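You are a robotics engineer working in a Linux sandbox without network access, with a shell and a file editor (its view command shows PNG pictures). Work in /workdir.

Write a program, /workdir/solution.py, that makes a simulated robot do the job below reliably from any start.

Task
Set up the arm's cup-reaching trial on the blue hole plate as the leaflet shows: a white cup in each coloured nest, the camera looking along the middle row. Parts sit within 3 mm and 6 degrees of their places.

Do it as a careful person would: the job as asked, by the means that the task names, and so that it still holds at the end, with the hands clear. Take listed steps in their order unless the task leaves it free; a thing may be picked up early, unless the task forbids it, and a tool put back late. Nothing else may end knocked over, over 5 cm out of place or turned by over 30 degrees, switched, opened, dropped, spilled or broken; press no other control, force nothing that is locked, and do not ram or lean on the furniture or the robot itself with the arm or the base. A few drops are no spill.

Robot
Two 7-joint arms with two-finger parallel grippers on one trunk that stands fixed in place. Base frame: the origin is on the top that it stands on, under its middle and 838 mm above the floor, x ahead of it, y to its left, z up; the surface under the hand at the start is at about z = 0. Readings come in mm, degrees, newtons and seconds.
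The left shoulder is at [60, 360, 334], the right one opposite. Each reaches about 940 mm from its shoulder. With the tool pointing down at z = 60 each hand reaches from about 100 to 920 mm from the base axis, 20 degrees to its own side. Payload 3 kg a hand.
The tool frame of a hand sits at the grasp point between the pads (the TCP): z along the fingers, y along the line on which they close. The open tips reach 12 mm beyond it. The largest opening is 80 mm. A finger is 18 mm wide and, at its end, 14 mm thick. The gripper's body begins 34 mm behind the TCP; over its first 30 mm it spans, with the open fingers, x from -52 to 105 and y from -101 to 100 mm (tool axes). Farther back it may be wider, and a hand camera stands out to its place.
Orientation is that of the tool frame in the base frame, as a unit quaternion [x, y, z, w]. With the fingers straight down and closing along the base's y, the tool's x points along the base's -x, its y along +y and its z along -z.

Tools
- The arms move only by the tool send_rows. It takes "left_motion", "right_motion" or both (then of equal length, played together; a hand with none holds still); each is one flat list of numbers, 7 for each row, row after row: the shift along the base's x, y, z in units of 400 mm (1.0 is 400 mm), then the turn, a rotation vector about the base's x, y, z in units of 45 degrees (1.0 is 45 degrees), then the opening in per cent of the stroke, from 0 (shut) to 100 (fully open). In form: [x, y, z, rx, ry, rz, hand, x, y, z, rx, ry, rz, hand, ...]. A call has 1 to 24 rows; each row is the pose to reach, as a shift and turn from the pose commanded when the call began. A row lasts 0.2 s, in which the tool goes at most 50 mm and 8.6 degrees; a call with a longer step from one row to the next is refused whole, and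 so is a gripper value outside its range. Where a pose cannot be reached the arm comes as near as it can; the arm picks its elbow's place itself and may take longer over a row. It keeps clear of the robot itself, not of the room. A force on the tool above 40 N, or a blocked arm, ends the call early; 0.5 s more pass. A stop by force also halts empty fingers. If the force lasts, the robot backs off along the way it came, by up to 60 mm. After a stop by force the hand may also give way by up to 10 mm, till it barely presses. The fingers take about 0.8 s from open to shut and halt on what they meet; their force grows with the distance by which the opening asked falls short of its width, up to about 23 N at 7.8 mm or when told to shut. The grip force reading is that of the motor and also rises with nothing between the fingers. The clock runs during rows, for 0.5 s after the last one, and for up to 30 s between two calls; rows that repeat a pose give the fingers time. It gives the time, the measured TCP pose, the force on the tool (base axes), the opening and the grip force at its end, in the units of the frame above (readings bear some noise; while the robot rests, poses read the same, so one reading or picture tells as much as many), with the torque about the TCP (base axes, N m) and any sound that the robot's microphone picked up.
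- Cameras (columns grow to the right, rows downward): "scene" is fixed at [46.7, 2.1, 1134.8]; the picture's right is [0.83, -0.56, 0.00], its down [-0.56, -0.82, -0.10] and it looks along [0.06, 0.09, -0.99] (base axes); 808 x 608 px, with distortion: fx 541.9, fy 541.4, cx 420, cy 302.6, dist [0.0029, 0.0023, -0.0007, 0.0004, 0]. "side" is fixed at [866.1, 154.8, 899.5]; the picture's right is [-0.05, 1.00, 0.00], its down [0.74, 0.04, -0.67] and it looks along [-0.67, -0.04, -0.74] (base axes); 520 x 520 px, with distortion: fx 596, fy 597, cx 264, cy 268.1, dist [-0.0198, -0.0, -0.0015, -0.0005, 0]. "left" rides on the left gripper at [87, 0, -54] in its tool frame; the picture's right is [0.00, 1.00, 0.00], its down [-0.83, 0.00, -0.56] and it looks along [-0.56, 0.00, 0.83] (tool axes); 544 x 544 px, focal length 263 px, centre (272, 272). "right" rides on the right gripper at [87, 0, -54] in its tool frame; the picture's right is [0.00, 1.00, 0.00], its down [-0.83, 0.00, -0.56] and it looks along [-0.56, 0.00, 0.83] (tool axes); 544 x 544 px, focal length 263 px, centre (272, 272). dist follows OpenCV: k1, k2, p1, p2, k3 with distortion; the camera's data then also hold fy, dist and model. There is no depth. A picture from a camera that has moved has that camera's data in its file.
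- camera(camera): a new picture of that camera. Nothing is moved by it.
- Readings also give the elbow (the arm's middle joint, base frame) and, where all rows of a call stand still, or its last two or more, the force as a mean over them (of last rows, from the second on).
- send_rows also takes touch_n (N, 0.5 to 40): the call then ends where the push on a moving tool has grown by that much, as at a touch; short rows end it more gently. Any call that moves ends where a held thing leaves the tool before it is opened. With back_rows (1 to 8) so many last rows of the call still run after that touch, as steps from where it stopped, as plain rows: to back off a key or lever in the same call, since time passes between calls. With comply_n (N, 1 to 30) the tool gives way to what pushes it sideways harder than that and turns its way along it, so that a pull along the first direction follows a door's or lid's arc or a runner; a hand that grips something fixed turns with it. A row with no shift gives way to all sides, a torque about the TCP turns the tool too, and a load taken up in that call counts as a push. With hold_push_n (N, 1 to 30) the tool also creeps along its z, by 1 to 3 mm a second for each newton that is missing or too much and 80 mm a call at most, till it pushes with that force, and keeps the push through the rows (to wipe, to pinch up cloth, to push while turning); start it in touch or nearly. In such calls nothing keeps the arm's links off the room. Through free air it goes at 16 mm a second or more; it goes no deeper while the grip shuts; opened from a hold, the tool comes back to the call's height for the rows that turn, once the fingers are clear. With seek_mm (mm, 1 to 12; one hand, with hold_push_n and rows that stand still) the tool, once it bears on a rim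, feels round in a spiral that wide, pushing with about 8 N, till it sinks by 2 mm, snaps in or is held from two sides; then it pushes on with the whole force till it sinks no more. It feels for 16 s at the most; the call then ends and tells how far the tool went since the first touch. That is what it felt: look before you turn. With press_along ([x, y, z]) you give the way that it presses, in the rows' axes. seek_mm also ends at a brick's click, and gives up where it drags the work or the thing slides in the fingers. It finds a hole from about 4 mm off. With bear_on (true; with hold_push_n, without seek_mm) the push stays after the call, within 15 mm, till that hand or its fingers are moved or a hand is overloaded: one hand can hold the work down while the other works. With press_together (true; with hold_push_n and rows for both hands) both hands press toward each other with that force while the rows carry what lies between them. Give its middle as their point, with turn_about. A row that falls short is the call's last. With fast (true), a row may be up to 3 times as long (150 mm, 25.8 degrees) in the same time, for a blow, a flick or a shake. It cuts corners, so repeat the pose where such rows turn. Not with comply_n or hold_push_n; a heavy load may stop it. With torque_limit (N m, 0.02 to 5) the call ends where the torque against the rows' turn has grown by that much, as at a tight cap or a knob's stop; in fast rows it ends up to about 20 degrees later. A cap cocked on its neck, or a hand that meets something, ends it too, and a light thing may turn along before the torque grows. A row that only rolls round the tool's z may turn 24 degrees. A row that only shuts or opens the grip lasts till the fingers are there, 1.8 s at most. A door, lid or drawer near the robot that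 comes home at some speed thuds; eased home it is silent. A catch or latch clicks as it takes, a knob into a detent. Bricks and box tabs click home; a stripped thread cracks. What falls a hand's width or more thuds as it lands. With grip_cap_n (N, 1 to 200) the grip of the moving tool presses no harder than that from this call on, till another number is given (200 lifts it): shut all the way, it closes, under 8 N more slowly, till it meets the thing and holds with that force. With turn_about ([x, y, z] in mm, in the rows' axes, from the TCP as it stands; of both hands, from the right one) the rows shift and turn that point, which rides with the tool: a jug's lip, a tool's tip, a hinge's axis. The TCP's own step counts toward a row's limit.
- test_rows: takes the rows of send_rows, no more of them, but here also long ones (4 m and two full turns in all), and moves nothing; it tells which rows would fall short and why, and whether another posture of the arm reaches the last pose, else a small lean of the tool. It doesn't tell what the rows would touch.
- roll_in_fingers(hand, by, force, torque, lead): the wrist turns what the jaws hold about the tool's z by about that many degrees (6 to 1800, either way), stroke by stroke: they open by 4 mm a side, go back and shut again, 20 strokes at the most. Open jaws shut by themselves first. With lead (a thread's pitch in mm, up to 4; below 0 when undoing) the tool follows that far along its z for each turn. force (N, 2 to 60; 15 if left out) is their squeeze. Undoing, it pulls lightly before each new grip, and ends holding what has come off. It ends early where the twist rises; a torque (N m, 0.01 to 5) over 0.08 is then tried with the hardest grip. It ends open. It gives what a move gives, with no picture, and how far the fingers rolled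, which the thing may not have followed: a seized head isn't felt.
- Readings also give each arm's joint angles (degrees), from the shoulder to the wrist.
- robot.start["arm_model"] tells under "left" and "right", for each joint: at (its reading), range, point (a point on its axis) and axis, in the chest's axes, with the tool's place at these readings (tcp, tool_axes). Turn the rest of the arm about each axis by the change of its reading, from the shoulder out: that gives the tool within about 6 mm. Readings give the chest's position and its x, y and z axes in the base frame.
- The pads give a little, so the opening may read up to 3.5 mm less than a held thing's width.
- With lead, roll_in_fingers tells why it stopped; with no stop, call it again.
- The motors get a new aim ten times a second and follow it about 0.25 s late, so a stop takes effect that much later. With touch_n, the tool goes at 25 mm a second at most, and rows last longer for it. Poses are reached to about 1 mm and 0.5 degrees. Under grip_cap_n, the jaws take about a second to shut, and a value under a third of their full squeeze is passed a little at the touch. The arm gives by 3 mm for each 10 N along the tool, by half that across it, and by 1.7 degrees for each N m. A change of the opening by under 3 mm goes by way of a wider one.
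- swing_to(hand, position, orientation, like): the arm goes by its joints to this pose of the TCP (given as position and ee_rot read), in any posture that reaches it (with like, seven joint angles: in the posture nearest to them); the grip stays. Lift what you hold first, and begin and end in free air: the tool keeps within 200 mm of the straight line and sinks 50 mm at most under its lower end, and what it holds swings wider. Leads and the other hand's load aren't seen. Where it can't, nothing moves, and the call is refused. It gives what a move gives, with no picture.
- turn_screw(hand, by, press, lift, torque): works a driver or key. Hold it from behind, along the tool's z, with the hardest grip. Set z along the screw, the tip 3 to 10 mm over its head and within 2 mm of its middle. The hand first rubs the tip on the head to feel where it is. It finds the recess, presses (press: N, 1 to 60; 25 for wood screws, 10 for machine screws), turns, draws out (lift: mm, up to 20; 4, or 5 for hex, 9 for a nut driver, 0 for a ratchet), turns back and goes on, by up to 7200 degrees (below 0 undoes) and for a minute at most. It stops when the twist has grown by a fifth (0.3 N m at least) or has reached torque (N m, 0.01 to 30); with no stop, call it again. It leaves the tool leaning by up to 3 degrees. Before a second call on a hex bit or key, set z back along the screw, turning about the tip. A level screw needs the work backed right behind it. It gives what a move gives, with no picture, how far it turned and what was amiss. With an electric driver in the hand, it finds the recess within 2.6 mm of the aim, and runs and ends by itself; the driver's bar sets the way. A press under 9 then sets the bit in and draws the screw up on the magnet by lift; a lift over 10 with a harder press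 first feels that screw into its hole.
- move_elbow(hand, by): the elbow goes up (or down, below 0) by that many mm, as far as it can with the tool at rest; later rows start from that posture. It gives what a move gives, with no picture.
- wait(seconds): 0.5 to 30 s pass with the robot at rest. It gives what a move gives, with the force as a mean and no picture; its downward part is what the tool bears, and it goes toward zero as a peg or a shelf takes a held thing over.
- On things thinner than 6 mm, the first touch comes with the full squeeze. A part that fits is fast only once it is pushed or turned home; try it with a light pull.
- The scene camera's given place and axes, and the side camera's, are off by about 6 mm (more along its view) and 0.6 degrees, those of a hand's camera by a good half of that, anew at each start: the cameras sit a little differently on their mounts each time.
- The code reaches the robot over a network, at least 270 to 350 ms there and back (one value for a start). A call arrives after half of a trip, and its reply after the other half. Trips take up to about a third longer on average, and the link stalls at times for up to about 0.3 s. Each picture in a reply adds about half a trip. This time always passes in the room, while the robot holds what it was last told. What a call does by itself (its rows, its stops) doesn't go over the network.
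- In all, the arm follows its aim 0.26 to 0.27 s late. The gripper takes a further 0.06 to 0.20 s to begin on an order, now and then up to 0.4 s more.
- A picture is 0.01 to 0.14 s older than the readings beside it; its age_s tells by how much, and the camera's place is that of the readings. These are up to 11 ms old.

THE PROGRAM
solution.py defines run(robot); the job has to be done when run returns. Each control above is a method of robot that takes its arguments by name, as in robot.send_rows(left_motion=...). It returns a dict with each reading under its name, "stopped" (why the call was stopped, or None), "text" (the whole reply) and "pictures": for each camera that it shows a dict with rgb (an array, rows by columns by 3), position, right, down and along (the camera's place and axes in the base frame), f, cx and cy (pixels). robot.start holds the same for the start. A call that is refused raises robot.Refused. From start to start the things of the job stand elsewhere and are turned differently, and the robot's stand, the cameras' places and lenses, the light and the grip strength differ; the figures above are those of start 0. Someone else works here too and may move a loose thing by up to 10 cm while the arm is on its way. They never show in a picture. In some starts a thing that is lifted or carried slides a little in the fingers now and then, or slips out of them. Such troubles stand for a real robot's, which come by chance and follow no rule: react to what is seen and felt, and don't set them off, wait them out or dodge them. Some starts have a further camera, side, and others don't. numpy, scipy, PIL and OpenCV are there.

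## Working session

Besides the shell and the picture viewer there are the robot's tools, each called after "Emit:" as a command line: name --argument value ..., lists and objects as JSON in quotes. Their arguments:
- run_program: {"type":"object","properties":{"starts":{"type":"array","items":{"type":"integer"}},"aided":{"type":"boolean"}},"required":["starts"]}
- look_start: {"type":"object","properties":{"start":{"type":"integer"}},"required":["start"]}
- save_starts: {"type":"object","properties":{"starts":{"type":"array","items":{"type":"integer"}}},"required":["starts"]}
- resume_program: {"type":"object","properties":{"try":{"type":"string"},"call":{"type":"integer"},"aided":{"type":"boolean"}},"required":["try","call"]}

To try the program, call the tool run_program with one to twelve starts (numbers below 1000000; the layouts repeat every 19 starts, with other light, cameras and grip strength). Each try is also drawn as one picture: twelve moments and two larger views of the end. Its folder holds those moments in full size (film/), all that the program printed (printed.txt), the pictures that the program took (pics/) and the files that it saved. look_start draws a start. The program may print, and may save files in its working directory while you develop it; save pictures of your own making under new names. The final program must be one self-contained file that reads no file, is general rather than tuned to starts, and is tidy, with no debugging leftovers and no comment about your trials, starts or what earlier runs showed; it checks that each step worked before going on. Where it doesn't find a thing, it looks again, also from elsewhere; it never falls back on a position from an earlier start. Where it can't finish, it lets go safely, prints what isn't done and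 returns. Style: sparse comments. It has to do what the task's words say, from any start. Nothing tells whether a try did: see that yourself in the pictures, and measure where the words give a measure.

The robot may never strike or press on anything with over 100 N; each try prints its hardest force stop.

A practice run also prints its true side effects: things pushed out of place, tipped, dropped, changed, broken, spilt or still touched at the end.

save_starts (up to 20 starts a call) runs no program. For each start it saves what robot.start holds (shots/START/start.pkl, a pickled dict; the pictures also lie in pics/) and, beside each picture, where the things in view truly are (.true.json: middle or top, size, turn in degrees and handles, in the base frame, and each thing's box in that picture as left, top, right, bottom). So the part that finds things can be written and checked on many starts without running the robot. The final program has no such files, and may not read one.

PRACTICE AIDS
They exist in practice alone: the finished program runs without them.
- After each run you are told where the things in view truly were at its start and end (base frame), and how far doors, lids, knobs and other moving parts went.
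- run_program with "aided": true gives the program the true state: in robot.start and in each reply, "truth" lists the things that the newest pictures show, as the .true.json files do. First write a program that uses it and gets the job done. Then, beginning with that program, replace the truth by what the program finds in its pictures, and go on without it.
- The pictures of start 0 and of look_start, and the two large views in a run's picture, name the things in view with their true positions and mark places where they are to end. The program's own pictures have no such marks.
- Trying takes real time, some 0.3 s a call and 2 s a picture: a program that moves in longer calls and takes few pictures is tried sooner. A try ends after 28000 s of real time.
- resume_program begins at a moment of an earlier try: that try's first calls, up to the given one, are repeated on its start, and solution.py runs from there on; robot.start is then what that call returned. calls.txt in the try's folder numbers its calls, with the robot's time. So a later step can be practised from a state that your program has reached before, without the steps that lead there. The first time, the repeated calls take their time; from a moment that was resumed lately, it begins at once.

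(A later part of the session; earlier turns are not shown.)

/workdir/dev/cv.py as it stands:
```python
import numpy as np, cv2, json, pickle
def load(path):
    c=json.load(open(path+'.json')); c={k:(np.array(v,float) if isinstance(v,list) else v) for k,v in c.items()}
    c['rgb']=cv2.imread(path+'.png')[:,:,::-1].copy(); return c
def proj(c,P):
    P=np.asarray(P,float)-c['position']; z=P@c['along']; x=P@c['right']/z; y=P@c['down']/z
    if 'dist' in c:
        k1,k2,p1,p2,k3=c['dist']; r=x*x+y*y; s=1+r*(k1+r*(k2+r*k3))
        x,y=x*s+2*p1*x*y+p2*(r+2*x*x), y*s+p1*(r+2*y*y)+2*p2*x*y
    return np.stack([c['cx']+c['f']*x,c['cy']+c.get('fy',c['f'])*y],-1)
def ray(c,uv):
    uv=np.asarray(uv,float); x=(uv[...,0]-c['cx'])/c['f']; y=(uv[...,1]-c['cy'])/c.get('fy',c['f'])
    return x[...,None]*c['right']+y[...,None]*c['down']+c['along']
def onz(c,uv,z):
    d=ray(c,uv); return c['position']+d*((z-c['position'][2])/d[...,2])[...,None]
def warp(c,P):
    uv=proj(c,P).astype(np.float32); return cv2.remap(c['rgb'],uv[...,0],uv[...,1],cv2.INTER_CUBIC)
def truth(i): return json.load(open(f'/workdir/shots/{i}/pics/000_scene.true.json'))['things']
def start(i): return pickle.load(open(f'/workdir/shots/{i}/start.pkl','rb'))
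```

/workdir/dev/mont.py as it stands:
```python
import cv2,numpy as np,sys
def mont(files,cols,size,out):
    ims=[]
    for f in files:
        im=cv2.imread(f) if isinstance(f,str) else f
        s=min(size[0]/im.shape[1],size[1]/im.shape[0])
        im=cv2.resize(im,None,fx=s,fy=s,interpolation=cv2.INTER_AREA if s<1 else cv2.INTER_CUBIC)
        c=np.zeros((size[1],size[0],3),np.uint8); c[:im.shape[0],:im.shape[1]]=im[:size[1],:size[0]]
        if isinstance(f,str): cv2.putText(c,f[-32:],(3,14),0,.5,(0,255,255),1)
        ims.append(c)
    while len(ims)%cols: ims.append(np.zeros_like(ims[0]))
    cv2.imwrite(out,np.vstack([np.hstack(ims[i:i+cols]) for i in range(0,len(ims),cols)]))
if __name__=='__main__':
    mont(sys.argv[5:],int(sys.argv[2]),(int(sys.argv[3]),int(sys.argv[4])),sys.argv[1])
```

```bash
cd /workdir; cat src/10_geo.py src/20_arm.py
```

```text
"""Builds the cup-reaching trial on the hole plate, step by step as the leaflet shows. Units: mm, radians."""
import collections
import contextlib
import functools
import heapq
import itertools

import cv2
import numpy as np
from scipy.optimize import least_squares
from scipy.spatial.transform import Rotation as Rot

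rad = np.radians
UP = np.array([0., 0., 1.])


def unit(v):
    return v / (np.linalg.norm(v, axis=-1, keepdims=True) + 1e-12)


def turn(axis, angle):
    angle = np.asarray(angle, float)
    R = np.zeros(angle.shape + (3, 3))
    i, j = (axis + 1) % 3, (axis + 2) % 3
    R[..., axis, axis] = 1
    R[..., i, i] = R[..., j, j] = np.cos(angle)
    R[..., j, i] = np.sin(angle)
    R[..., i, j] = -np.sin(angle)
    return R


def pose(p=(0, 0, 0), R=np.eye(3)):
    p = np.asarray(p, float)
    T = np.zeros(np.broadcast_shapes(p.shape[:-1], R.shape[:-2]) + (4, 4))
    T[..., :3, :3], T[..., :3, 3], T[..., 3, 3] = R, p, 1
    return T


def spin(axis, angle):
    return pose(R=turn(axis, angle))


def carry(T, points):
    return points @ np.swapaxes(T[..., :3, :3], -1, -2) + T[..., None, :3, 3]


def spot(T, point):
    return T[..., :3, :3] @ np.asarray(point, float) + T[..., :3, 3]


def raised(T, height):
    return pose(np.multiply.outer(height, UP)) @ T


def backed(T, distance):
    return T @ pose(np.multiply.outer(distance, -UP))


def gap(A, B):
    return B[:3, 3] - A[:3, 3], Rot.from_matrix(B[:3, :3] @ A[:3, :3].T).as_rotvec()


def blend(A, B, shares):
    shift, twist = gap(A, B)
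    return pose(A[:3, 3] + np.outer(shares, shift), Rot.from_rotvec(np.outer(shares, twist)).as_matrix() @ A[:3, :3])


def tilt(T):
    return np.arccos(np.clip(T[..., 2, 2], -1, 1))


def pointing_down(yaw, pitch=0.):
    return turn(2, yaw) @ turn(1, np.pi - np.asarray(pitch))


def box(low, high, T=np.eye(4)):
    return T @ pose(np.add(low, high) / 2), np.subtract(high, low) / 2


def rod(radius, z0, z1, T=np.eye(4)):
    return T @ pose((0, 0, (z0 + z1) / 2)), np.array([radius, (z1 - z0) / 2])


def ball(radius, centre):
    return pose(centre), np.array([radius])


def distance(solids, points, within=100.):
    """Signed distance from each point to the nearest box, rod or ball, exact up to `within`."""
    flat = np.ascontiguousarray(points.reshape(-1, 3).T, np.float32)
    best = np.full(flat.shape[1], within, np.float32)
    low, high = flat.min(1), flat.max(1)
    for T, half in solids:
        if np.linalg.norm(np.clip(T[:3, 3], low, high) - T[:3, 3]) > np.linalg.norm(half) + within:
            continue
        local = np.abs(T[:3, :3].T.astype(np.float32) @ (flat - T[:3, 3:].astype(np.float32)))
        if len(half) < 3:
            round_axes = 4 - len(half)
            local = np.vstack([np.sqrt((local[:round_axes] ** 2).sum(0)), local[round_axes:]])
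        local -= half[:, None].astype(np.float32)
        np.minimum(best, np.sqrt((np.maximum(local, 0) ** 2).sum(0)) + np.minimum(local.max(0), 0), out=best)
    return best.reshape(points.shape[:-1])


# ---------------------------------------------------------------- the robot's build

SIDE = {'left': 1, 'right': -1}
OTHER = {'left': 'right', 'right': 'left'}
PARKED = rad([-22, -33, 0, 118, 0, 95, -22])
LOW = rad([-164, -99, -164, 38, -164, -33, -209])
HIGH = rad([164, 99, 164, 174, 164, 179, 119])
LINKS = np.array([(0, 0, 0), (0, 0, 316), (82.5, 0, 0), (-82.5, 0, 384), (0, 0, 0), (-88, 0, 0), (0, 0, 207)])
LINK_BALLS = {
    1: [(0, -68, 0, 62), (0, 0, 0, 62), (0, 68, 0, 62), (0, 35, 70, 62), (0, 0, 130, 60)],
    2: [(0, 0, -130, 60), (25, 20, -70, 60), (82.5, 55, 0, 58), (82.5, 0, 0, 58), (82.5, -55, 0, 58)],
    3: [(-45, -30, 45, 60), (-82.5, 0, 105, 60)],
    4: [(0, 0, -225, 58), (0, 35, -185, 48), (0, 72, -135, 36), (0, 82, -90, 36), (0, 78, -45, 44), (0, 72, 0, 56)],
    5: [(0, 10, 0, 52), (-45, 5, 0, 48), (-88, 0, -55, 48), (-88, 0, -10, 48), (-88, 0, 30, 46)],
}
ARM_RADII = np.concatenate([np.array(balls, float)[:, 3] for balls in LINK_BALLS.values()])
UPPER_ARM, FREE_ARM, FOREARM, WRIST = slice(0, 7), slice(5, None), slice(12, None), slice(16, None)
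PALM = np.array(
    [(x, y, -46, 12) for x in (-9, 9) for y in np.linspace(-88, 88, 13)]
    + [(0, y, -78, 27) for y in np.linspace(-76, 76, 7)]
    + [(-41, y, z, 13) for y in (-6, 6) for z in (-56, -76)]
    + [(95, 0, -68, 23), (70, 0, -80, 10), (50, 0, -88, 10), (0, 0, -112, 40), (0, 0, -142, 46)]
    + [(0, y, -128, 30) for y in (-66, 66)])
FINGER = np.array([(x, y, z, 3) for x in (-6, 0, 6) for y in (3, 11.5) for z in (-4, 2.5, 9)]
                  + [(x, y, z, r) for x in (-4, 4) for y, z, r in ((15, -13, 6), (19, -21, 7), (21, -29, 7))])
FINGER_OUTLINES = [np.array([(x, y, z) for x in (-10, 10) for y, z in corners], float) for corners in (
    [(-1, 13), (15, 13), (19, -9), (-1, -9)], [(3, -8), (19, -8), (30, -28), (30, -40), (6, -40)])]
PALM_OUTLINE = np.array([(20, y, z) for y in (-110, 110) for z in (-30, -60)], float)
HAND_CAMERA = pose((87, 0, -54), np.array([[0, -.827, -.562], [1, 0, 0], [0, -.562, .827]]))
TRUNK = [rod(56, 0, 48), box((-105, -29, 45), (82, 29, 96)), rod(26, 0, 900, pose((-10, 0, 90), turn(1, -.19)))]


def hand_balls(width):
    finger = FINGER + (0, width / 2, 0, 0)
    return np.vstack([finger, finger * (1, -1, 1, 1), PALM])


def shoulder(hand):
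    return np.array([60., 360 * SIDE[hand], 334])


def pedestal(hand):
    foot = pose(shoulder(hand) * (1, 1, 0))
    return [rod(62, 0, 300, foot), rod(76, 0, 60, foot), box((-155, -82, 0), (0, 82, 80), foot)]


def frames(hand, q):
    """The frame after each joint, and the tool's."""
    p, R, out = np.zeros(q.shape[:-1] + (3,)) + shoulder(hand), np.eye(3), []
    for k in range(7):
        R = R @ (turn(1, q[..., k]) if k % 2 else turn(2, -SIDE[hand] * q[..., k]))
        out.append(pose(p, R))
        p = p + R @ LINKS[k]
    return out + [pose(p, R)]


def arm_centres(hand, links):
    mirror = (1, -SIDE[hand], 1)
    return np.concatenate([carry(links[k], np.array(balls)[:, :3] * mirror) for k, balls in LINK_BALLS.items()], -2)


def limit_room(q):
    return np.minimum(q - LOW, HIGH - q).min(-1)


def postures(hand, T):
    """Joint angles that give this tool pose, sampled along the last joint."""
    s = -SIDE[hand]
    q7 = np.linspace(LOW[6], HIGH[6], 132)
    F = T[:3, :3] @ turn(2, -s * q7)
    d = T[:3, 3] - 207 * F[..., 2] + 88 * F[..., 0] - shoulder(hand)
    e = np.einsum('nij,ni->nj', F, d)
    u, v = np.hypot(82.5, 316), np.hypot(82.5, 384)
    with np.errstate(invalid='ignore'):
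        q4 = np.arccos(((d * d).sum(-1) - u * u - v * v) / (2 * u * v)) + np.arcsin(82.5 / u) + np.arcsin(82.5 / v)
        a = 82.5 * np.cos(q4) - 316 * np.sin(q4) - 82.5
        b = 82.5 * np.sin(q4) + 316 * np.cos(q4) + 384
        first = np.arcsin(-e[:, 1] / a)
    out = []
    for q5 in (first, np.pi - first):
        q6 = np.arctan2(a * np.cos(q5), b) - np.arctan2(e[:, 0], e[:, 2])
        M = F @ turn(1, -q6) @ turn(2, -q5) @ turn(1, -q4)
        for flip in (1, -1):
            q1 = np.arctan2(flip * M[:, 1, 2], flip * M[:, 0, 2])
            q2 = flip * np.arccos(np.clip(M[:, 2, 2], -1, 1))
            q3 = np.arctan2(flip * M[:, 2, 1], -flip * M[:, 2, 0])
            out.append(np.stack([s * q1, q2, s * q3, q4, s * q5, q6, q7], -1))
    middle = (LOW + HIGH) / 2
    q = (np.vstack(out) - middle + np.pi) % (2 * np.pi) - np.pi + middle
    return q[limit_room(q) > rad(2)]


def follow(hand, q, path):
    """The postures that the controller goes through along a path of tool poses, from each posture in q."""
    out = []
    for T in path:
        for _ in range(2):
            links = frames(hand, q)
            tool = links[7]
            axes = np.stack([links[k][:, :3, 1] if k % 2 else -SIDE[hand] * links[k][:, :3, 2] for k in range(7)], 1)
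            levers = tool[:, None, :3, 3] - np.stack([link[:, :3, 3] for link in links[:7]], 1)
            J = np.concatenate([np.cross(axes, levers), 300 * axes], 2)
            twist = np.cross(tool[:, :3, :3], T[:3, :3], axisa=1, axisb=0).sum(1) / 2
            error = np.concatenate([T[:3, 3] - tool[:, :3, 3], 300 * twist], 1)
            q = q + (J @ np.linalg.solve(np.swapaxes(J, 1, 2) @ J + 4 * np.eye(6), error[..., None]))[..., 0]
        out.append(np.where(np.linalg.norm(error, axis=1, keepdims=True) < 4, q, LOW - 1))
    return np.stack(out, 1)




# ---------------------------------------------------------------- moving an arm

TRANSIT_MARGIN, ARMS_APART = 18., 21.
NO_LOAD = np.zeros((0, 4))


class Trouble(Exception):
    """A move did not go as planned; the caller looks again and tries anew."""


def nearest(centres, radii, others, other_radii):
    apart = np.linalg.norm(centres[..., :, None, :] - others[..., None, :, :], axis=-1)
    return (apart - radii[:, None] - other_radii).min((-1, -2))


def ball_room(solids, tools, balls, within=100.):
    return (distance(solids, carry(tools, balls[:, :3]), within) - balls[:, 3]).min(-1)


def arm_room(hand, q, solids):
    """Above zero where the arm keeps its margins to the room, to the robot's body and to its joints' ends."""
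    links = frames(hand, q)
    centres, palm = arm_centres(hand, links), carry(links[7], PALM[:, :3])
    return np.min([
        (distance(solids, centres[..., FREE_ARM, :]) - ARM_RADII[FREE_ARM]).min(-1) - 10,
        (distance(pedestal(hand), centres[..., FOREARM, :]) - ARM_RADII[FOREARM]).min(-1) - 35,
        ball_room(pedestal(hand), links[7], PALM) - 45,
        ball_room(TRUNK, links[7], PALM) - 10,
        nearest(palm, PALM[:, 3], centres[..., UPPER_ARM, :], ARM_RADII[UPPER_ARM]) - 50,
        nearest(centres[..., WRIST, :], ARM_RADII[WRIST], centres[..., UPPER_ARM, :], ARM_RADII[UPPER_ARM]) - 22,
        10 * (np.degrees(limit_room(q)) - 2)], 0)


def arm_solids(hand, q, margin=0.):
    links = frames(hand, q)
    solids = ([ball(r, c) for r, c in zip(ARM_RADII, arm_centres(hand, links))] + pedestal(hand)
              + [box((-52, -101, -160), (30, 101, -34), links[7]), box((30, -20, -100), (115, 20, -45), links[7]),
                 box((-10, -65, -34), (10, 65, 12), links[7])])
    return [(T, half + margin) for T, half in solids]


def awkwardness(q):
    cramped = np.clip(1 - np.minimum(q - LOW, HIGH - q) / rad([25, 15, 25, 8, 25, 15, 25]), 0, None)
    return 6 * (cramped ** 2).sum(-1) + .4 * (q[..., [2, 4]] ** 2).sum(-1)


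def swing_time(a, b):
    return np.abs(a - b).max(-1) / rad(45) + .2 * np.abs(a - b).sum(-1)


def joint_line(a, b):
    return np.linspace(a, b, 6 + int(np.abs(a - b).sum() / rad(4)))


class Arm:
    def __init__(self, robot, hand):
        self.robot, self.hand = robot, hand
        self.read(robot.start)
        self.aim, self.opening = self.tool, self.width
        self.load = NO_LOAD
        self.rng = np.random.default_rng(0)

    def read(self, reply):
        hand = self.hand
        self.tool = pose(reply[hand + '_position'], Rot.from_quat(reply[hand + '_ee_rot']).as_matrix())
        self.q, self.width = rad(reply[hand + '_joint angles']), reply[hand + '_width']
        self.t, self.F = reply['time'], reply.get(hand + '_contact_force')  #DEV
        return reply.get('stopped')

    def call(self, control, aim, **arguments):
        try:
            stopped = self.read(control(**arguments))
        except self.robot.Refused as refusal:
            print('REFUSED', np.degrees(self.q).round(), np.round(arguments.get('like', 0)))  #DEV
            raise Trouble(f'the {self.hand} arm refused a move: {refusal}')
        arrived = not stopped and np.linalg.norm(gap(self.tool, aim)[0]) < 7
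        self.aim = aim if arrived else self.tool
        print(f"  {self.t:.0f}s {self.hand} {'swing' if 'like' in arguments else 'rows'} {' '.join(k[:5] for k in arguments if 'motion' not in k and k not in ('hand', 'position', 'orientation', 'like'))} at {self.tool[:3, 3].round(1)} off {gap(aim, self.tool)[0].round(1)} {np.degrees(np.linalg.norm(gap(aim, self.tool)[1])):.1f} w {self.width} F {self.F} {stopped and stopped[:60] or ''}")  #DEV
        return arrived

    def send(self, T, shares, **options):
        shift, twist = gap(self.aim, T)
        rows = np.c_[np.outer(shares, shift / 400), np.outer(shares, twist / rad(45)),
                     np.full(len(shares), np.clip(self.opening / .8, 0, 100))]
        return self.call(self.robot.send_rows, T, **{self.hand + '_motion': rows.ravel().tolist()}, **options)

    def slide(self, T, step=22., **options):
        """Moves the tool straight to T and tells whether it got there."""
        shift, twist = gap(self.aim, T)
        count = int(np.clip(np.ceil(max(np.linalg.norm(shift) / step, np.linalg.norm(twist) / rad(5))), 1, 24))
        share = np.arange(1, count + 1) / count
        return self.send(T, share if 'touch_n' in options else share ** 2 * (3 - 2 * share), **options)

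    def settle(self, T, within):
        """Takes out what is left of the aiming error, in small steps."""
        for _ in range(3):
            shift = gap(self.tool, T)[0]
            if np.linalg.norm(shift) < within or not self.send(pose(shift) @ self.aim, [1], touch_n=4):
                break

    def stay(self, rows, **options):
        return self.send(self.aim, np.ones(rows), **options)

    def set_fingers(self, opening, **options):
        self.opening = opening
        self.stay(1, **options)

    def swing(self, goal):
        """Goes along the joint line, in pieces that keep near the straight way."""
        start = self.q
        line = joint_line(start, goal)
        tools = frames(self.hand, line)[7]
        way = tools[:, :3, 3]
        astray = np.linalg.norm(way - np.linspace(way[0], way[-1], len(way)), axis=1).max()
        if astray > 150 or way[:, 2].min() < min(way[0, 2], way[-1, 2]) - 30:
            self.swing((start + goal) / 2)
            return self.swing(goal)
        T = tools[-1]
        if not self.call(self.robot.swing_to, T, hand=self.hand, position=T[:3, 3].tolist(),
                         orientation=Rot.from_matrix(T[:3, :3]).as_quat().tolist(), like=np.degrees(goal).tolist()):
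            raise Trouble(f'the {self.hand} arm was stopped on its way')
        if np.abs(self.q - goal).max() > rad(25):
            raise Trouble(f'the {self.hand} arm took another posture')

    def via_postures(self, goal):
        ends = [self.q, goal]
        vias = [follow(self.hand, q[None], raised(frames(self.hand, q)[7], np.arange(25., 301, 25)))[0, [0, 1, 3, 6, 11]]
                for q in ends]
        mixes = self.rng.uniform(-.1, 1.1, (70, 1)) + self.rng.normal(0, .2, (70, 7))
        high = [np.vstack([q, via])[limit_room(np.vstack([q, via])) > 0][-1] for q, via in zip(ends, vias)]
        spread = high[0] + mixes * (high[1] - high[0]) + self.rng.normal(0, .2, (70, 7))
        return np.vstack(vias + [(vias[0] + vias[1]) / 2, spread])

    def route(self, goal, solids):
        """The quickest chain of clear joint lines to the goal posture, or None."""
        balls = np.vstack([hand_balls(max(self.width, self.opening)), self.load])
        vias = self.via_postures(goal)
        nodes = np.vstack([self.q, goal, vias[arm_room(self.hand, vias, solids) > 0]])
        tools = frames(self.hand, nodes)[7]
        rooms, bends = ball_room(solids, tools, balls), np.minimum(arm_room(self.hand, nodes, solids), 0)

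        def clear(i, j):
            line = joint_line(nodes[i], nodes[j])
            way = frames(self.hand, line)[7]
            need = [rooms[k] - 1 + .1 * np.linalg.norm(way[:, :3, 3] - tools[k, :3, 3], axis=1) for k in (0, 1)]
            return ((ball_room(solids, way, balls) > np.minimum(np.minimum(*need), TRANSIT_MARGIN)).all()
                    and arm_room(self.hand, line, solids).min() > min(bends[i], bends[j]) - 3)

        reached, queue = {}, [(0., 0., 0, 0)]
        while queue and 1 not in reached:
            _, cost, i, parent = heapq.heappop(queue)
            if i in reached or (i and not clear(parent, i)):
                continue
            reached[i] = reached.get(parent, []) + [nodes[i]]
            for j in range(1, len(nodes)):
                if j not in reached and (j == 1 or rooms[j] > min(rooms[:2].min(), TRANSIT_MARGIN)):
                    total = cost + 1.5 + swing_time(nodes[i], nodes[j]) + np.linalg.norm(gap(tools[i], tools[j])[0]) / 200
                    heapq.heappush(queue, (total + swing_time(nodes[j], goal), total, j, i))
        return reached[1][1:] if 1 in reached else None

    def travel(self, goal, solids):
        for _ in range(3):
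            chain = self.route(goal, solids)
            if chain:
                for q in chain:
                    self.swing(q)
                return
        raise Trouble(f'no clear way for the {self.hand} arm')

    def best_posture(self, T, solids):
        Q = postures(self.hand, T)
        Q = Q[arm_room(self.hand, Q, solids) > 0] if len(Q) else Q
        return Q[np.argmin(awkwardness(Q) + swing_time(Q, self.q))] if len(Q) else None
```

```bash
cd /workdir; cat src/40_vision.py src/60_plan.py; cat dev/build.sh dev/s.sh; cat dev/devlog.py; ls dev runs
```

```text
# ---------------------------------------------------------------- pictures

def ramp(value, low, high):
    return np.clip((value - low) / (high - low), 0, 1).astype(np.float32)


def blur(image, sigma):
    return cv2.GaussianBlur(image, (0, 0), sigma)


def paint_maps(rgb):
    """How much each pixel looks like each paint, after balancing the picture on its grey areas."""
    rgb = blur(rgb.astype(np.float32), .7) + 6
    upper = rgb[:340:4, ::4].reshape(-1, 3)
    grey = np.median(upper[upper.max(1) < 1.4 * upper.min(1)], 0)
    r, g, b = np.log(rgb / grey).transpose(2, 0, 1)
    light, tint = np.maximum(np.maximum(r, g), b), np.maximum(np.maximum(r, g), b) - np.minimum(np.minimum(r, g), b)
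    plain = ramp(tint, .4, .22)
    return {'red': ramp(r - g, .3, .55) * ramp(g - b, .45, .25),
            'yellow': ramp(g - b, .25, .55) * ramp(r - g, -.05, .05),
            'green': ramp(g - r, .12, .35) * ramp(g - b, -.05, .08),
            'blue': ramp(b - r, .25, .45) * ramp(b - g, .03, .12),
            'black': ramp(light, -.45, -.8) * ramp(tint, .6, .4),
            'white': plain * ramp(light, -.7, -.3)}


def edge_fields(rgb):
    """Edge strength and doubled direction, evened out so that faint edges count too; sharp and blurred."""
    light = blur((rgb.astype(np.float32) / 255) ** 2.2, .7)
    scale = 32 * (blur(light, 3.) + .004) ** .7
    gx, gy = (cv2.Scharr(light, cv2.CV_32F, *order) / scale for order in ((1, 0), (0, 1)))
    field = np.dstack([(gx * gx - gy * gy).mean(2), 2 * (gx * gy).mean(2)])
    strength = np.linalg.norm(field, axis=2) ** .5
    floor = .025 + 2 * np.median(strength[:340])
    level = blur(cv2.dilate(strength, np.ones((3, 3))), 1.)
    sharp = field / ((strength + 1e-6) * np.hypot(level, floor))[..., None]
    return [sharp, 1.6 * blur(sharp, 1.5), 2.6 * blur(sharp, 3.)]


def project(points, place, optics):
    (focal, cx, cy), place = optics, place.astype(points.dtype)
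    x, y, z = place[:3, :3].T @ (points.reshape(-1, 3).T - place[:3, 3:])
    scale = focal / np.maximum(z, 1)
    return np.stack([cx + x * scale, cy + y * scale], -1).reshape(points.shape[:-1] + (2,))


class View:
    def __init__(self, picture, hand, width, mount, robot_solids):
        self.hand, self.robot_solids = hand, robot_solids
        self.given = pose(picture['position'], np.array([picture[k] for k in ('right', 'down', 'along')]).T)
        self.place = self.given @ mount
        self.optics = float(picture['f']), float(picture['cx']) - .5, float(picture['cy']) - .5
        rgb = np.asarray(picture['rgb'], np.uint8)
        self.blueness = rgb[..., 2].astype(np.float32)
        self.open = self.beside_hand(width, mount, rgb.shape[:2])
        self.paints = {paint: image * self.open for paint, image in paint_maps(rgb).items()}
        self.edges = [np.dstack([field, np.ones_like(self.open)]) * self.open[..., None] for field in edge_fields(rgb)]

    def beside_hand(self, width, mount, shape):
        mask = np.ones(shape, np.float32)
        pieces = [(piece + (0, width / 2, 0)) * (1, side, 1) for piece in FINGER_OUTLINES for side in (1, -1)]
        for corners in pieces + [PALM_OUTLINE]:
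            hull = cv2.convexHull(project(corners, HAND_CAMERA @ mount, self.optics).round().astype(np.int32))
            cv2.fillConvexPoly(mask, hull, 0)
        mask[[0, 1, -1]] = mask[:, [0, 1, -2, -1]] = 0
        return mask

    def weight(self, point):
        return min(1, (330 / np.linalg.norm(self.place[:3, 3] - point)) ** 2)

    def project(self, points):
        return project(points, self.place, self.optics)

    def sample(self, image, points):
        return self.pixels(image, self.project(points))

    @staticmethod
    def pixels(image, uv):
        count = uv.size // 2
        flat = np.zeros((count // 512 + 1, 512, 2), np.float32)
        flat.reshape(-1, 2)[:count] = np.clip(uv.reshape(-1, 2), -9, 9999)
        values = cv2.remap(image, flat, None, cv2.INTER_LINEAR).reshape((-1,) + image.shape[2:])
        return values[:count].reshape(uv.shape[:-1] + image.shape[2:])


def seen_share(views, paint, points):
    """The share of the views that show this paint at each point."""
    return (sum(view.sample(view.paints[paint], points) for view in views)
            / (sum(view.sample(view.open, points) for view in views) + .3))


def level_grid(xs, ys, z):
    return np.stack(np.meshgrid(xs, ys, [z], indexing='ij'), -1)[:, :, 0].astype(float)


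# ---------------------------------------------------------------- the plate, and the cameras' mounts

def rough_plate(views):
    grid = level_grid(np.arange(0, 700, 3), np.arange(-500, 500, 3), DECK)
    count, labels, stats, _ = cv2.connectedComponentsWithStats(np.uint8(seen_share(views, 'blue', grid) > .5))
    if count < 2 or stats[1:, 4].max() * 9 < 20000:
        return None
    centre, size, angle = cv2.minAreaRect(np.float32(grid[labels == 1 + stats[1:, 4].argmax()][:, :2]))
    options = [pose((*centre, 0), turn(2, rad(angle + 90 * (size[0] > size[1]) + half))) for half in (0, 180)]
    stripe = level_grid(np.arange(-90, -60, 2), np.arange(-130, 130, 10), DECK)
    return max(options, key=lambda T: seen_share(views, 'yellow', carry(T, stripe)).sum()) @ pose((-4, 0, 0))


def spot_holes(view, plate):
    """The plate's open holes, each as its place on the plate and its pixel."""
    found, steps = [], np.arange(-18, 18.1, .5)
    patch = level_grid(steps, steps, 0)
    for hole in HOLES.values():
        points = carry(plate, patch + hole)
        sight = view.place[:3, 3] - spot(plate, hole)
        if view.sample(view.open, points).min() < 1 or sight[2] < .55 * np.linalg.norm(sight):
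            continue
        blueness, blue = view.sample(view.blueness, points), view.sample(view.paints['blue'], points) > .5
        if blue.mean() < .6:
            continue
        count, labels = cv2.connectedComponents(np.uint8(blueness < .7 * np.median(blueness[blue])))
        for label in range(1, count):
            blob = patch[labels == label]
            centre = blob.mean(0)
            reach = np.linalg.norm(patch - centre, axis=2)
            if (60 < len(blob) / 4 < 165 and reach[labels == label].max() < 1.22 * np.sqrt(len(blob) / 4 / np.pi)
                    and blue[(reach > 9) & (reach < 11)].mean() > .8):
                found.append([*hole, *view.project(spot(plate, hole + centre))])
    return np.array(found)


def fit_mounts(sightings, plate):
    """Fits the plate's pose and both cameras' mounts to all the holes seen so far."""
    def unpack(x):
        mounts = {hand: pose(m[:3], Rot.from_rotvec(m[3:] / 600).as_matrix()) for hand, m in zip(SIDE, x[3:].reshape(2, 6))}
        return pose((*(plate[:2, 3] + x[:2]), 0), turn(2, x[2] / 200) @ plate[:3, :3]), mounts

    def misses(x):
        T, mounts = unpack(x)
        out = [(project(carry(T, holes[:, :3]), given @ mounts[hand], optics) - holes[:, 3:]).ravel()
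               for hand, given, optics, holes in sightings]
        return np.concatenate(out + [.01 * x[:3], .08 * x[3:]])

    return unpack(least_squares(misses, np.zeros(15), loss='soft_l1', f_scale=.3).x)


# ---------------------------------------------------------------- choosing a grasp

STANDOFF, LIFT = 70., 60.
SPINS = spin(2, rad(np.arange(0, 360, 15)))
PARKED_ARM = {hand: arm_solids(hand, PARKED, ARMS_APART) for hand in SIDE}
Grasp = collections.namedtuple('Grasp', 'cost hold width key places place_costs')
Plan = collections.namedtuple('Plan', 'cost hand hold width opening entry')
NO_PLAN = Plan(np.inf, *[None] * 5)


def body_room(shape, holds, balls):
    """How far the hand stays from the part's own turned body."""
    points = carry(holds, balls[:, :3])
    across = np.hypot(points[..., 0], points[..., 1])[..., None] - shape.stretches[0]
    return (np.hypot(across, points[..., 2:] - shape.stretches[1]).min(-1) - balls[:, 3]).min(-1)


@functools.cache
def grips(shape):
    """Ways to hold the shape, by width: tool poses in its frame that close along its y, their pitches and costs."""
    out = []
    for width, low, high in shape.grips:
        heights = np.linspace(low + 4, high - 4, 2 + int((high - low) / 9))
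        pitch, height, back = np.array(list(itertools.product(range(-150, 151, 10), heights, (0, 4, 7)))).T
        holds = pose(np.outer(height, UP), pointing_down(0, rad(pitch))) @ pose(np.outer(-back, UP))
        line = carry(np.linalg.inv(holds), np.outer(np.arange(low + .5, high), UP))
        overlap = ((np.abs(line[..., 0]) < 8) & (line[..., 2] > -6) & (line[..., 2] < 10.5)).sum(1)
        usable = ((overlap >= 7) & (body_room(shape, holds, hand_balls(width + 2)) > -.5) & (body_room(shape, holds, PALM) > 8)
                  & ((back == 0) | (np.abs(pitch) > 25)))
        shallow = (14 - high + height).clip(0) * (np.abs(pitch) < 35)
        cost = 2.5 * (1 - overlap / 16).clip(0) + .015 * back ** 2 + .012 * np.abs(height - shape.middle[2]) + .06 * shallow
        out.append((width, holds[usable], pitch[usable], cost[usable]))
    return out


def hand_costs(tools, opening, solids, wanted=True, steepest=rad(86)):
    """The cost of having the hand at each tool pose, with its straight ways back and up. The table is solids[0]."""
    balls = hand_balls(opening)
    lean = np.arccos(np.clip(-tools[..., 2, 2], -1, 1))
    live = (lean < steepest) & wanted
    low, room = np.zeros(live.shape), np.full(live.shape, 20.)
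    if live.any():
        low[live] = ball_room(solids[:1], tools[live], balls)
    live &= low > 2.4
    for move, length in [(backed, 0.)] + [(move, length) for length in (15., 35., 65.) for move in (backed, raised)]:
        if live.any():
            room[live] = np.minimum(room[live], ball_room(solids[1:], move(tools[live], length), balls, 62) - .04 * length)
            live &= room > 2
    return np.where(live, (lean / rad(45)) ** 2 + 3 * (1 - room / 12).clip(0) ** 2 + (1 - low / 8).clip(0), np.inf)


def station(hand, T, solids, near, way_in):
    """The cost and the posture from which the arm goes straight in to T, and can leave back or up."""
    paths = {move: move(T, np.linspace(0, length, 4)) for move, length in ((backed, STANDOFF), (raised, LIFT))}
    if ball_room(PARKED_ARM[OTHER[hand]], np.concatenate(list(paths.values())), PALM).min() < 10:
        return np.inf, None
    Q, solids = postures(hand, T), solids + PARKED_ARM[OTHER[hand]]
    costs = awkwardness(Q) + .2 * swing_time(Q, near)
    order = np.argsort(costs)[:180:3]
    order = order[arm_room(hand, Q[order], solids) > 0] if len(order) else order
    if not len(order):
        return np.inf, None
    order = order[np.unique(np.linspace(0, 1, 7) ** 2 * (len(order) - 1) // 1).astype(int)]
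    ways = {move: follow(hand, Q[order], path[1:]) for move, path in paths.items()}
    passed = np.concatenate(list(ways.values()), 1)
    jerk = np.max([np.abs(np.diff(way, axis=1, prepend=Q[order, None])).max((1, 2)) for way in ways.values()], 0)
    costs = costs[order] + .5 * awkwardness(passed).max(1) + 20 * (jerk - rad(9)).clip(0)
    costs[(arm_room(hand, passed, solids).min(1) < 0) | (jerk > rad(16))] = np.inf
    return costs.min(), ways[way_in][costs.argmin(), -1]


def cheapest(known_costs, further_cost, patience):
    """The best of options whose further costs are slow to work out: its cost, its index and what came with it."""
    best, left = (np.inf, None, None), 8 * patience
    for k in np.argsort(known_costs):
        if known_costs[k] >= best[0] - .4 or left == 0:
            break
        cost, result = further_cost(k)
        left -= 1
        if known_costs[k] + cost < best[0]:
            best, left = (known_costs[k] + cost, k, result), patience
    return best


def best_station(hand, tools, costs, solids, near, way_in):
    return cheapest(costs, lambda k: station(hand, tools[k], solids, near, way_in), 12)


def level_spin(T):
    """The turn about a part's axis that brings its y level."""
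    return spin(2, np.arctan2(T[2, 1], T[2, 0]) if tilt(T) > .05 else 0.)


def grasp_options(name, T, targets, solids, spare, steepest):
    """Grasps that leave the hand room at T and at a target. A single target is keyed: its heading counts."""
    keyed, spins, options = len(targets) == 1, level_spin(T) @ SPINS, []
    lens = lens_solids(name, T)
    for width, holds, pitches, hold_costs in grips(SHAPES[name]):
        picks, places = T @ spins @ holds[:, None], (targets @ spins if keyed else targets) @ holds[:, None]
        wanted = (-places[..., 2, 2] > np.cos(steepest)).any(1, keepdims=True) & (ball_room(lens, picks, hand_balls(width)) > 3)
        pick_costs = hand_costs(picks, width + spare, solids + lens, wanted, steepest) + hold_costs[:, None]
        pick_costs += .3 * (1 + picks[..., :3, 0] @ T[:3, 1]) * bool(lens)
        wanted = np.isfinite(pick_costs) if keyed else np.isfinite(pick_costs).any(1, keepdims=True)
        place_costs = hand_costs(places, width + spare, solids, wanted, steepest)
        costs = pick_costs + (place_costs if keyed else place_costs.min(1, keepdims=True))
        for pitch, j in itertools.product(np.unique(pitches), range(len(spins))):
            k = np.where(pitches == pitch, costs[:, j], np.inf).argmin()
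            ends = slice(j, j + 1) if keyed else slice(None)
            if pitches[k] == pitch and costs[k, j] < np.inf:
                options.append(Grasp(costs[k, j], spins[j] @ holds[k], width, (width, k, j * keyed), places[k, ends],
                                     place_costs[k, ends] - place_costs[k, ends].min()))
    return options


def plan_move(name, T, targets, solids, postures_now, failures):
    """The best grasp that takes a part from T to one of the target poses."""
    def setback(tool):
        """A change of arms costs a little, and a grasp like one that has failed costs much."""
        failed = [gap(tool, other) for other_hand, other in failures if other_hand == hand]
        return (.6 * (np.abs(postures_now[hand] - PARKED).max() < .1)
                + sum(3 * np.exp(-3 * twist @ twist - shift @ shift / 2000) for shift, twist in failed))

    def arm_cost(k):
        grasp = grasps[k]
        if placing.get(grasp.key) == np.inf:
            return np.inf, None
        cost, entry = station(hand, T @ grasp.hold, solids, postures_now[hand], backed)
        if cost < np.inf and grasp.key not in placing:
            placing[grasp.key] = best_station(hand, grasp.places, grasp.place_costs, solids, entry, raised)[0]
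        return cost + placing.get(grasp.key, 0), entry

    best = NO_PLAN
    for spare, steepest, surcharge, good_enough in ((14, 35, 0, 3.5), (14, 86, 0, 6), (8, 86, 1.2, np.inf)):
        grasps = grasp_options(name, T, targets, solids, spare, rad(steepest))
        for hand in SIDE:
            placing, known = {}, np.array([surcharge + grasp.cost + setback(T @ grasp.hold) for grasp in grasps])
            cost, k, entry = cheapest(np.where(known < best.cost - .4, known, np.inf), arm_cost, 40)
            if cost < best.cost:
                best = Plan(cost, hand, grasps[k].hold, grasps[k].width, grasps[k].width + spare, entry)
        if best.cost < good_enough:
            break
    return best


def can_lift(name, T, solids):
    """Whether the hand has fair room to take a part straight up from where it is."""
    way = raised(T, np.arange(PEG + 2, 120, 8))
    return (ball_room(solids, way, part_balls(name)).min() > 1
            and any(grasp.cost < 5 for grasp in grasp_options(name, T, np.array([T, T]), solids, 14, rad(50))))


def roomiest(places, rooms, least, count, apart):
    chosen = []
    while len(chosen) < count and rooms.max() > least:
        chosen.append(places[rooms.argmax()])
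        rooms = np.where(np.linalg.norm(places - chosen[-1], axis=1) < apart, 0, rooms)
    return pose(np.reshape(chosen, (-1, 1, 3)))


def standing_places(name, world):
    """Upright poses well clear of the other parts and of the trial to be: in a spare hole, or for a cup on the table."""
    shape, others = SHAPES[name], world.clutter(name) + world.trial()
    places = carry(world.plate, ALL_HOLES - PEG * UP) if shape.peg else world.open_ground(shape.radius + 3)
    rooms = distance(others, places + 20 * UP, 130) - .05 * np.linalg.norm(places - world.plate[:3, 3], axis=1)
    return (roomiest(places, rooms, shape.radius, 10, 50) @ SPINS[::2]).reshape(-1, 4, 4)


def lying_places(name, world, T, for_long):
    """Targets in which a part rests on its side in the open; the trial camera keeps its lens as it is in T."""
    shape = SHAPES[name]
    lean, height = min(shape.rests, key=lambda rest: abs(rest[0] - 90))
    rest, rolls = pose(height * UP, turn(1, rad(lean))) @ pose(-shape.middle), SPINS[::12]
    if name == 'camera':
        rest, rolls = rest @ level_spin(rest) @ level_spin(T).T, SPINS[:1]
        rest = raised(rest, -carry(rest, part_balls(name)[:, :3])[:, 2].min())
    places = world.open_ground(np.hypot(shape.middle[2] * .7, shape.radius) + 3)
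    rooms = distance(world.clutter(name) + world.trial() * for_long, places + 10 * UP, 170)
    rooms = rooms + places[:, 2] - .1 * np.linalg.norm(places - world.plate[:3, 3], axis=1)
    return [place[0] @ SPINS[(3 * k + j) % 24] @ rest @ rolls for k in (0, 2, 6, 4, 1, 7, 3, 5)
            for j, place in enumerate(roomiest(places, rooms, shape.middle[2] + 15, 4, 110))]
#!/bin/bash
# build.sh dev|final
cd /workdir
if [ "$1" = final ]; then cat src/*.py | grep -v '#DEV$' > solution.py; else cat src/*.py dev/devlog.py > solution.py; fi
python3 -c "import ast;ast.parse(open('/workdir/solution.py').read())" && wc -l solution.py
#!/bin/bash
# s.sh run-folder-pattern : short account
for d in /workdir/runs/$1; do echo "== $(basename $d)"; python3 - $d <<'PY'
import sys,re
out=[];cur=''
for l in open(sys.argv[1]+'/log.txt'):
    l=l.rstrip()
    if l.startswith('MOVE'):
        out.append(cur); m=re.match(r'MOVE (.*) (left|right) (\S+) to \[(.*?)\] (\d+) hold \[.*\] (\S+)',l); cur=f"{m[1]} {m[2][0]} {m[3]} ->{','.join(x.rstrip('.') for x in m[4].split())} p{float(m[6]):.0f}"
    elif '<--' in l: cur+=' t'+re.search(r'(-?\d\.\d+) \[',l)[1]
    elif 'in hand' in l: cur+=' h'+re.sub(r'\s+',' ',l[11:]).replace('[ ','[')
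    elif 'lowered' in l: cur+=' L'+re.sub(r'\s+',' ',l[11:]).replace('[ ','[')
    elif 'lens check' in l: cur+=' lens'+l.split()[-1]
    elif 'seek' in l: cur+=' SEEK'
    elif l.startswith('found') and cur: cur+='\n    '+l
    elif not l.startswith((' ','found','again')): cur+='\n  ! '+l[:150]
print('\n'.join(x for x in out+[cur] if x))
PY
done

import builtins, pickle, time
np.set_printoptions(suppress=True, precision=2, linewidth=200)
_LOG, _FILE, _SWINGS = [], open('log.txt', 'w'), []
def print(*a):
    builtins.print(*a, file=_FILE, flush=True)
    if str(a[0]).startswith(('Giving', 'Not done', 'The trial', 'cpu')): builtins.print(*a)
def DEV_LOG(job, arm, view, reply):
    w = job.world
    _LOG.append(dict(hand=arm.hand, q=arm.q, tool=arm.tool, width=arm.width, other_q=job.arms[OTHER[arm.hand]].q, mount=w.mounts[arm.hand], plate=w.plate,
                     leaflet=w.leaflet, parts=dict(w.parts), held=w.held, grip=job.grip, t=arm.t, truth=reply.get('truth')))
    print('   picture', len(_LOG) - 1, None if w.plate is None else w.plate[:3, 3].round(2), w.mounts[arm.hand][:3, 3].round(1))
def DEV_SAVE(job):
    pickle.dump(_LOG, open('log.pkl', 'wb')); print('cpu', round(time.process_time()))
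dev:
build.sh
cal0.py
cov.pkl
cv.py
data.py
devlog.py
ed.py
ex.py
ex2.py
exlib.py
kin.py
m1.png
m2.png
m3.png
m4.png
mock.py
mont.py
ortho.py
s.sh
selfcol.py
sim.py
t1.py
t10.py
t11.py
t12.py
t13.py
t14.py
t15.py
t2.py
t3.py
t4.py
t5.py
t6.py
t7.py
t8.py
t9.py
u1.py
u10.py
u11.py
u12.py
u2.py
u3.py
u4.py
u5.py
u6.py
u7.py
u8.py
u9.py
w0.pkl
w1.pkl
w10.pkl
w11.pkl
w12.pkl
w13.pkl
w14.pkl
w15.pkl
w16.pkl
w17.pkl
w18.pkl
w2.pkl
w3.pkl
w4.pkl
w5.pkl
w6.pkl
w7.pkl
w8.pkl
w9.pkl

runs:
002_start10
003_start0
004_start0
005_start0
006_start0
007_start0
008_start0
008_start1
008_start2
009_start10
009_start11
009_start12
009_start13
009_start14
009_start3
009_start4
009_start5
009_start6
009_start7
009_start8
009_start9
010_start15
010_start16
010_start17
010_start18
011_start0
011_start1
011_start2
011_start3
011_start4
011_start5
011_start6
011_start7
011_start8
011_start9
012_start10
012_start11
012_start12
012_start13
012_start14
012_start15
012_start16
012_start17
012_start18
013_start1
013_start2
014_start2
014_start9
015_start0
015_start16
015_start3
015_start4
015_start7
015_start9
```

```bash
cd /workdir; cat dev/data.py dev/u7.py dev/ed.py dev/sim.py
```

```text
import sys,glob,pickle,json,time,os; sys.path.insert(0,'/workdir/dev')
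import numpy as np, cv2
from cv import load, truth
from mont import mont
np.set_printoptions(suppress=True,precision=2,linewidth=190)
for f in sorted(glob.glob('/workdir/src/*.py')): exec(compile(open(f).read(),f,'exec'))
def survey_dir(i): return f'/workdir/data/{i}'
def fake_arm(h,q):
    a=Arm.__new__(Arm); a.hand=h; a.q=q; return a
def survey(i):
    d=survey_dir(i); L=pickle.load(open(d+'/log.pkl','rb'))
    fs=sorted(f[:-4] for f in glob.glob(d+'/pics/*.png') if ('left' in f or 'right' in f) and '/000_' not in f)
    V=[]
    for f,l in zip(fs,L):
        p=load(f); o='left' if l[0]=='right' else 'right'
        v=View(p,l[0],l[3],np.eye(4),arm_solids(l[0],l[1])[:12]+arm_solids(o,l[4])); v.rgb=p['rgb']; V.append(v)
    return V
def world(i):
    W=World()
    W.views=survey(i)
    W.find_furniture(); return W
def calibrated(i):
    W=world(i); return W.views,W.plate,W.mounts
class Run:
    def __init__(self,name):
        self.d=glob.glob(f'/workdir/runs/{name}')[0]; self.L=pickle.load(open(self.d+'/log.pkl','rb'))
        self.fs=sorted(f[:-4] for f in glob.glob(self.d+'/pics/*.png') if ('left' in f[-10:] or 'right' in f[-10:]) and '/000_' not in f)
    def view(self,k,mount=None):
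        l=self.L[k]; p=load(self.fs[k]); h=l['hand']
        v=View(p,h,l['width'],l['mount'] if mount is None else mount,arm_solids(h,l['q'])[:12]+arm_solids(OTHER[h],l['other_q'])); v.rgb=p['rgb']; return v
    def world(self,k,views=()):
        l=self.L[k]; W=World(); W.plate,W.leaflet,W.parts,W.held=l['plate'],l['leaflet'],dict(l['parts']),l['held']
        for m in self.L[:k+1]: W.mounts[m['hand']]=m['mount']
        W.views=[self.view(j,W.mounts[self.L[j]['hand']]) for j in views]
        return W
def draw(v,shape,T,size=260,gamma=.8,marks=True):
    uv=v.project(spot(T,shape.middle)[None])[0]; d=np.linalg.norm(v.place[:3,3]-spot(T,shape.middle)); r=max(shape.length/2+12,42)*263/d*1.25; s=size/2/r
    A=np.array([[s,0,size/2-s*uv[0]],[0,s,size/2-s*uv[1]]]); im=cv2.warpAffine(v.rgb[:,:,::-1].copy(),A,(size,size),flags=cv2.INTER_CUBIC); im=np.uint8(255*(im/255.)**gamma)
    p,w,q,_=shape.outline(spot(np.linalg.inv(T),v.place[:3,3]))
    for x in (v.project(carry(T,p))@A[:,:2].T+A[:,2]) if marks else []: cv2.circle(im,tuple(np.int32(x*8)),8,(255,0,255),-1,cv2.LINE_AA,3)
    return im
NAMES={'tall post':'tall post','medium post':'medium post','short post':'short post','camera mast':'mast','green cup nest':'green nest','yellow cup nest':'yellow nest','red cup nest':'red nest','white trial camera':'camera','white trial cup':'cup 1'}
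def true_of(l,name,near):
    c=[t for t in (l['truth'] or []) if SHAPES.get(NAMES.get(t['name'])) is SHAPES[name]]
    return min(c,key=lambda t:np.linalg.norm(np.array(t['centre'])-near)) if c else None
def mid(name,T): return spot(T,SHAPES[name].middle+((0,-3.3,0) if name=='camera' else 0))
from data import *
rows=[]
for d in sorted(glob.glob('/workdir/runs/'+sys.argv[1])):
    R=Run(os.path.basename(d))
    for k,l in enumerate(R.L):
        n=l['held']
        if not n: continue
        W=R.world(k); v=R.view(k,W.mounts[l['hand']]); t0=time.time(); g,s=fit_in_hand(n,l['tool'],l['grip'],v,W.hiding(),float(sys.argv[2])); F=[round(f[1],2) for f in DEV_FITS]; P,T=l['tool']@l['grip'],l['tool']@g; t=true_of(l,n,mid(n,T))
        if not t: continue
        # errors in the heading frame of the tool: along the pads (x), across (y), up
        y=unit(l['tool'][:3,1]*(1,1,0)); x=np.cross(UP,y); B=np.array([x,y,UP]); c=np.array(t['centre'])
        rows.append((n.split()[-1] if 'cup' not in n else 'cup',d[-11:],k,np.degrees(np.arccos(np.clip(-np.linalg.inv(l['grip'])[2,2],-1,1))),B@(mid(n,P)-c),np.degrees(tilt(P))-t['tilt'],B@(mid(n,T)-c),np.degrees(tilt(T))-t['tilt'],s,time.time()-t0,F))
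for kind in ('post','mast','nest','cup','camera'):
    r=[x for x in rows if x[0]==kind]
    if not r: continue
    a=np.array([[*x[4],x[5],*x[6],x[7]] for x in r]); good=np.abs(a).max(1)<6
    print(kind,len(r),'prior mean',a[good,:4].mean(0).round(1),'sd',a[good,:4].std(0).round(1),'| fit mean',a[good,4:].mean(0).round(1),'sd',a[good,4:].std(0).round(1),'score',np.round([min(x[8] for x in r),np.median([x[8] for x in r])],2),'wide-near',np.round(np.sort([x[10][1]-x[10][0] for x in r])[-6:],2),'t',round(np.mean([x[9] for x in r]),1))
    for x in r:
        if max(np.abs(x[4]).max(),np.abs(x[6]).max())>2.2 or max(abs(x[5]),abs(x[7]))>3.5: print('    ',x[1],x[2],f'p{x[3]:.0f}',x[4].round(1),round(x[5]),'|',x[6].round(1),round(x[7]),round(x[8],2),x[10])
def sub(f,a,b,n=1):
    import glob; f=glob.glob(f'/workdir/src/{f}*.py')[0]
    s=open(f).read(); assert s.count(a)>=1,(f,a); assert n==0 or s.count(a)==1,('many',a); open(f,'w').write(s.replace(a,b))
"""planner-level simulation: perfect perception, kinematic robot.  sim.py layouts... | sim.py drop seed n"""
from data import *
from mock import Mock
import builtins
G=globals(); import data
VERB=[0]
def quiet(*a):
    s=' '.join(map(str,a))
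    if VERB[0]>1 or (VERB[0] and not s.startswith('  ')): builtins.print(s)
    elif not s.startswith(('  ','MOVE','The trial')): NOTES.append(s)
data.print=quiet; NOTES=[]
data.DEV_SAVE=lambda j:None
data.fit_in_hand=lambda name,tool,grip,view,solids:(grip,1.)
data.fit_lens=lambda T,*a:(T,1.)
class Sim(Job):
    def picture(s,arm): return None
    def survey(s):
        s.sweep(0); s.unsure=False
        if s.world.plate is None: s.world.plate,s.world.leaflet,s.world.parts=s.truth
    def check(s,name,arm): pass
    def holding(s): return s.world.held is not None
    def lower(s,target):
        s.arm.slide(target@np.linalg.inv(s.grip)); s.moves.append(f"{s.world.held[0]+s.world.held.split()[-1][0]}:{s.arm.hand[0]}{s.plan.cost:.1f}"+('' if any(np.linalg.norm(gap(target,x)[0])<1 for x in s.world.seats(s.world.held)) else f'*{np.degrees(tilt(target)):.0f}')); return np.zeros(3)
def simulate(i,change=None,quick=False):
    r=Mock(data.__dict__,i); j=Sim(r); j.moves=[]; j.truth=list(pickle.load(open(f'/workdir/dev/w{i}.pkl','rb'))); j.truth[0][2,3]=0; NOTES.clear()
    if change: change(j)
    t0=time.time()
    if quick:
        j.sweep=lambda n:[]
        for h,a in j.arms.items(): r.q[h]=PARKED.copy()
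        r.start=r.reply(); j.arms={h:Arm(r,h) for h in SIDE}; j.arm=j.arms['right']; j.rise=lambda *a:None
    try: j.build(); res='ok'
    except (Stuck,Trouble) as e: res='STUCK '+str(e)
    j.let_go()
    print(i,res,f'{r.t:.0f}s cpu {time.time()-t0:.0f}',' '.join(j.moves),NOTES,flush=True); return j
def fallen(name,lean,rng):
    """everything else done (or, for parts with later steps, those left where they were); this part lies somewhere"""
    def change(j):
        W=World(); W.plate,W.leaflet,W.parts=j.truth; sh=SHAPES[name]; cups=iter(['cup 1','cup 2','cup 3'])
        order=[next(cups) if k=='cup' else k for k,_ in STEPS]; me=order.index(name)
        for k,n in enumerate(order[:me]): W.parts[n]=W.seat(k)
        h=dict(sh.rests)[lean]
        for _ in range(999):
            p=W.plate@pose((rng.uniform(-220,180),rng.uniform(-330,380),0))
            T=pose(p[:3,3]+h*UP,turn(2,rng.uniform(0,7))@turn(1,rad(lean))@turn(2,rng.uniform(0,7)))@pose(-sh.middle)
            B=part_balls(name)[:,:3]; T=raised(T,-carry(T,B)[:,2].min())
            if np.all(np.abs(spot(np.linalg.inv(W.plate),p[:3,3])[:2])<(60,115)): T=raised(T,18.)
            if distance(W.hiding(name),carry(T,B)).min()>-.5: break
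        W.parts[name]=T; print(name,lean,spot(T,sh.middle).round(),end=' ')
        j.steps_left=lambda:[k for k in Job.steps_left(j) if k<=me]
    return change
if __name__=='__main__':
    a=sys.argv[1:]
    if a[0]=='-v': VERB[0]=1; a=a[1:]
    if a[0]=='drop':
        for seed in range(int(a[3]),int(a[4])):
            rng=np.random.default_rng(seed); simulate(seed%19,fallen(a[1],int(a[2]),rng),True)
    else:
        for i in map(int,a): simulate(i)
```

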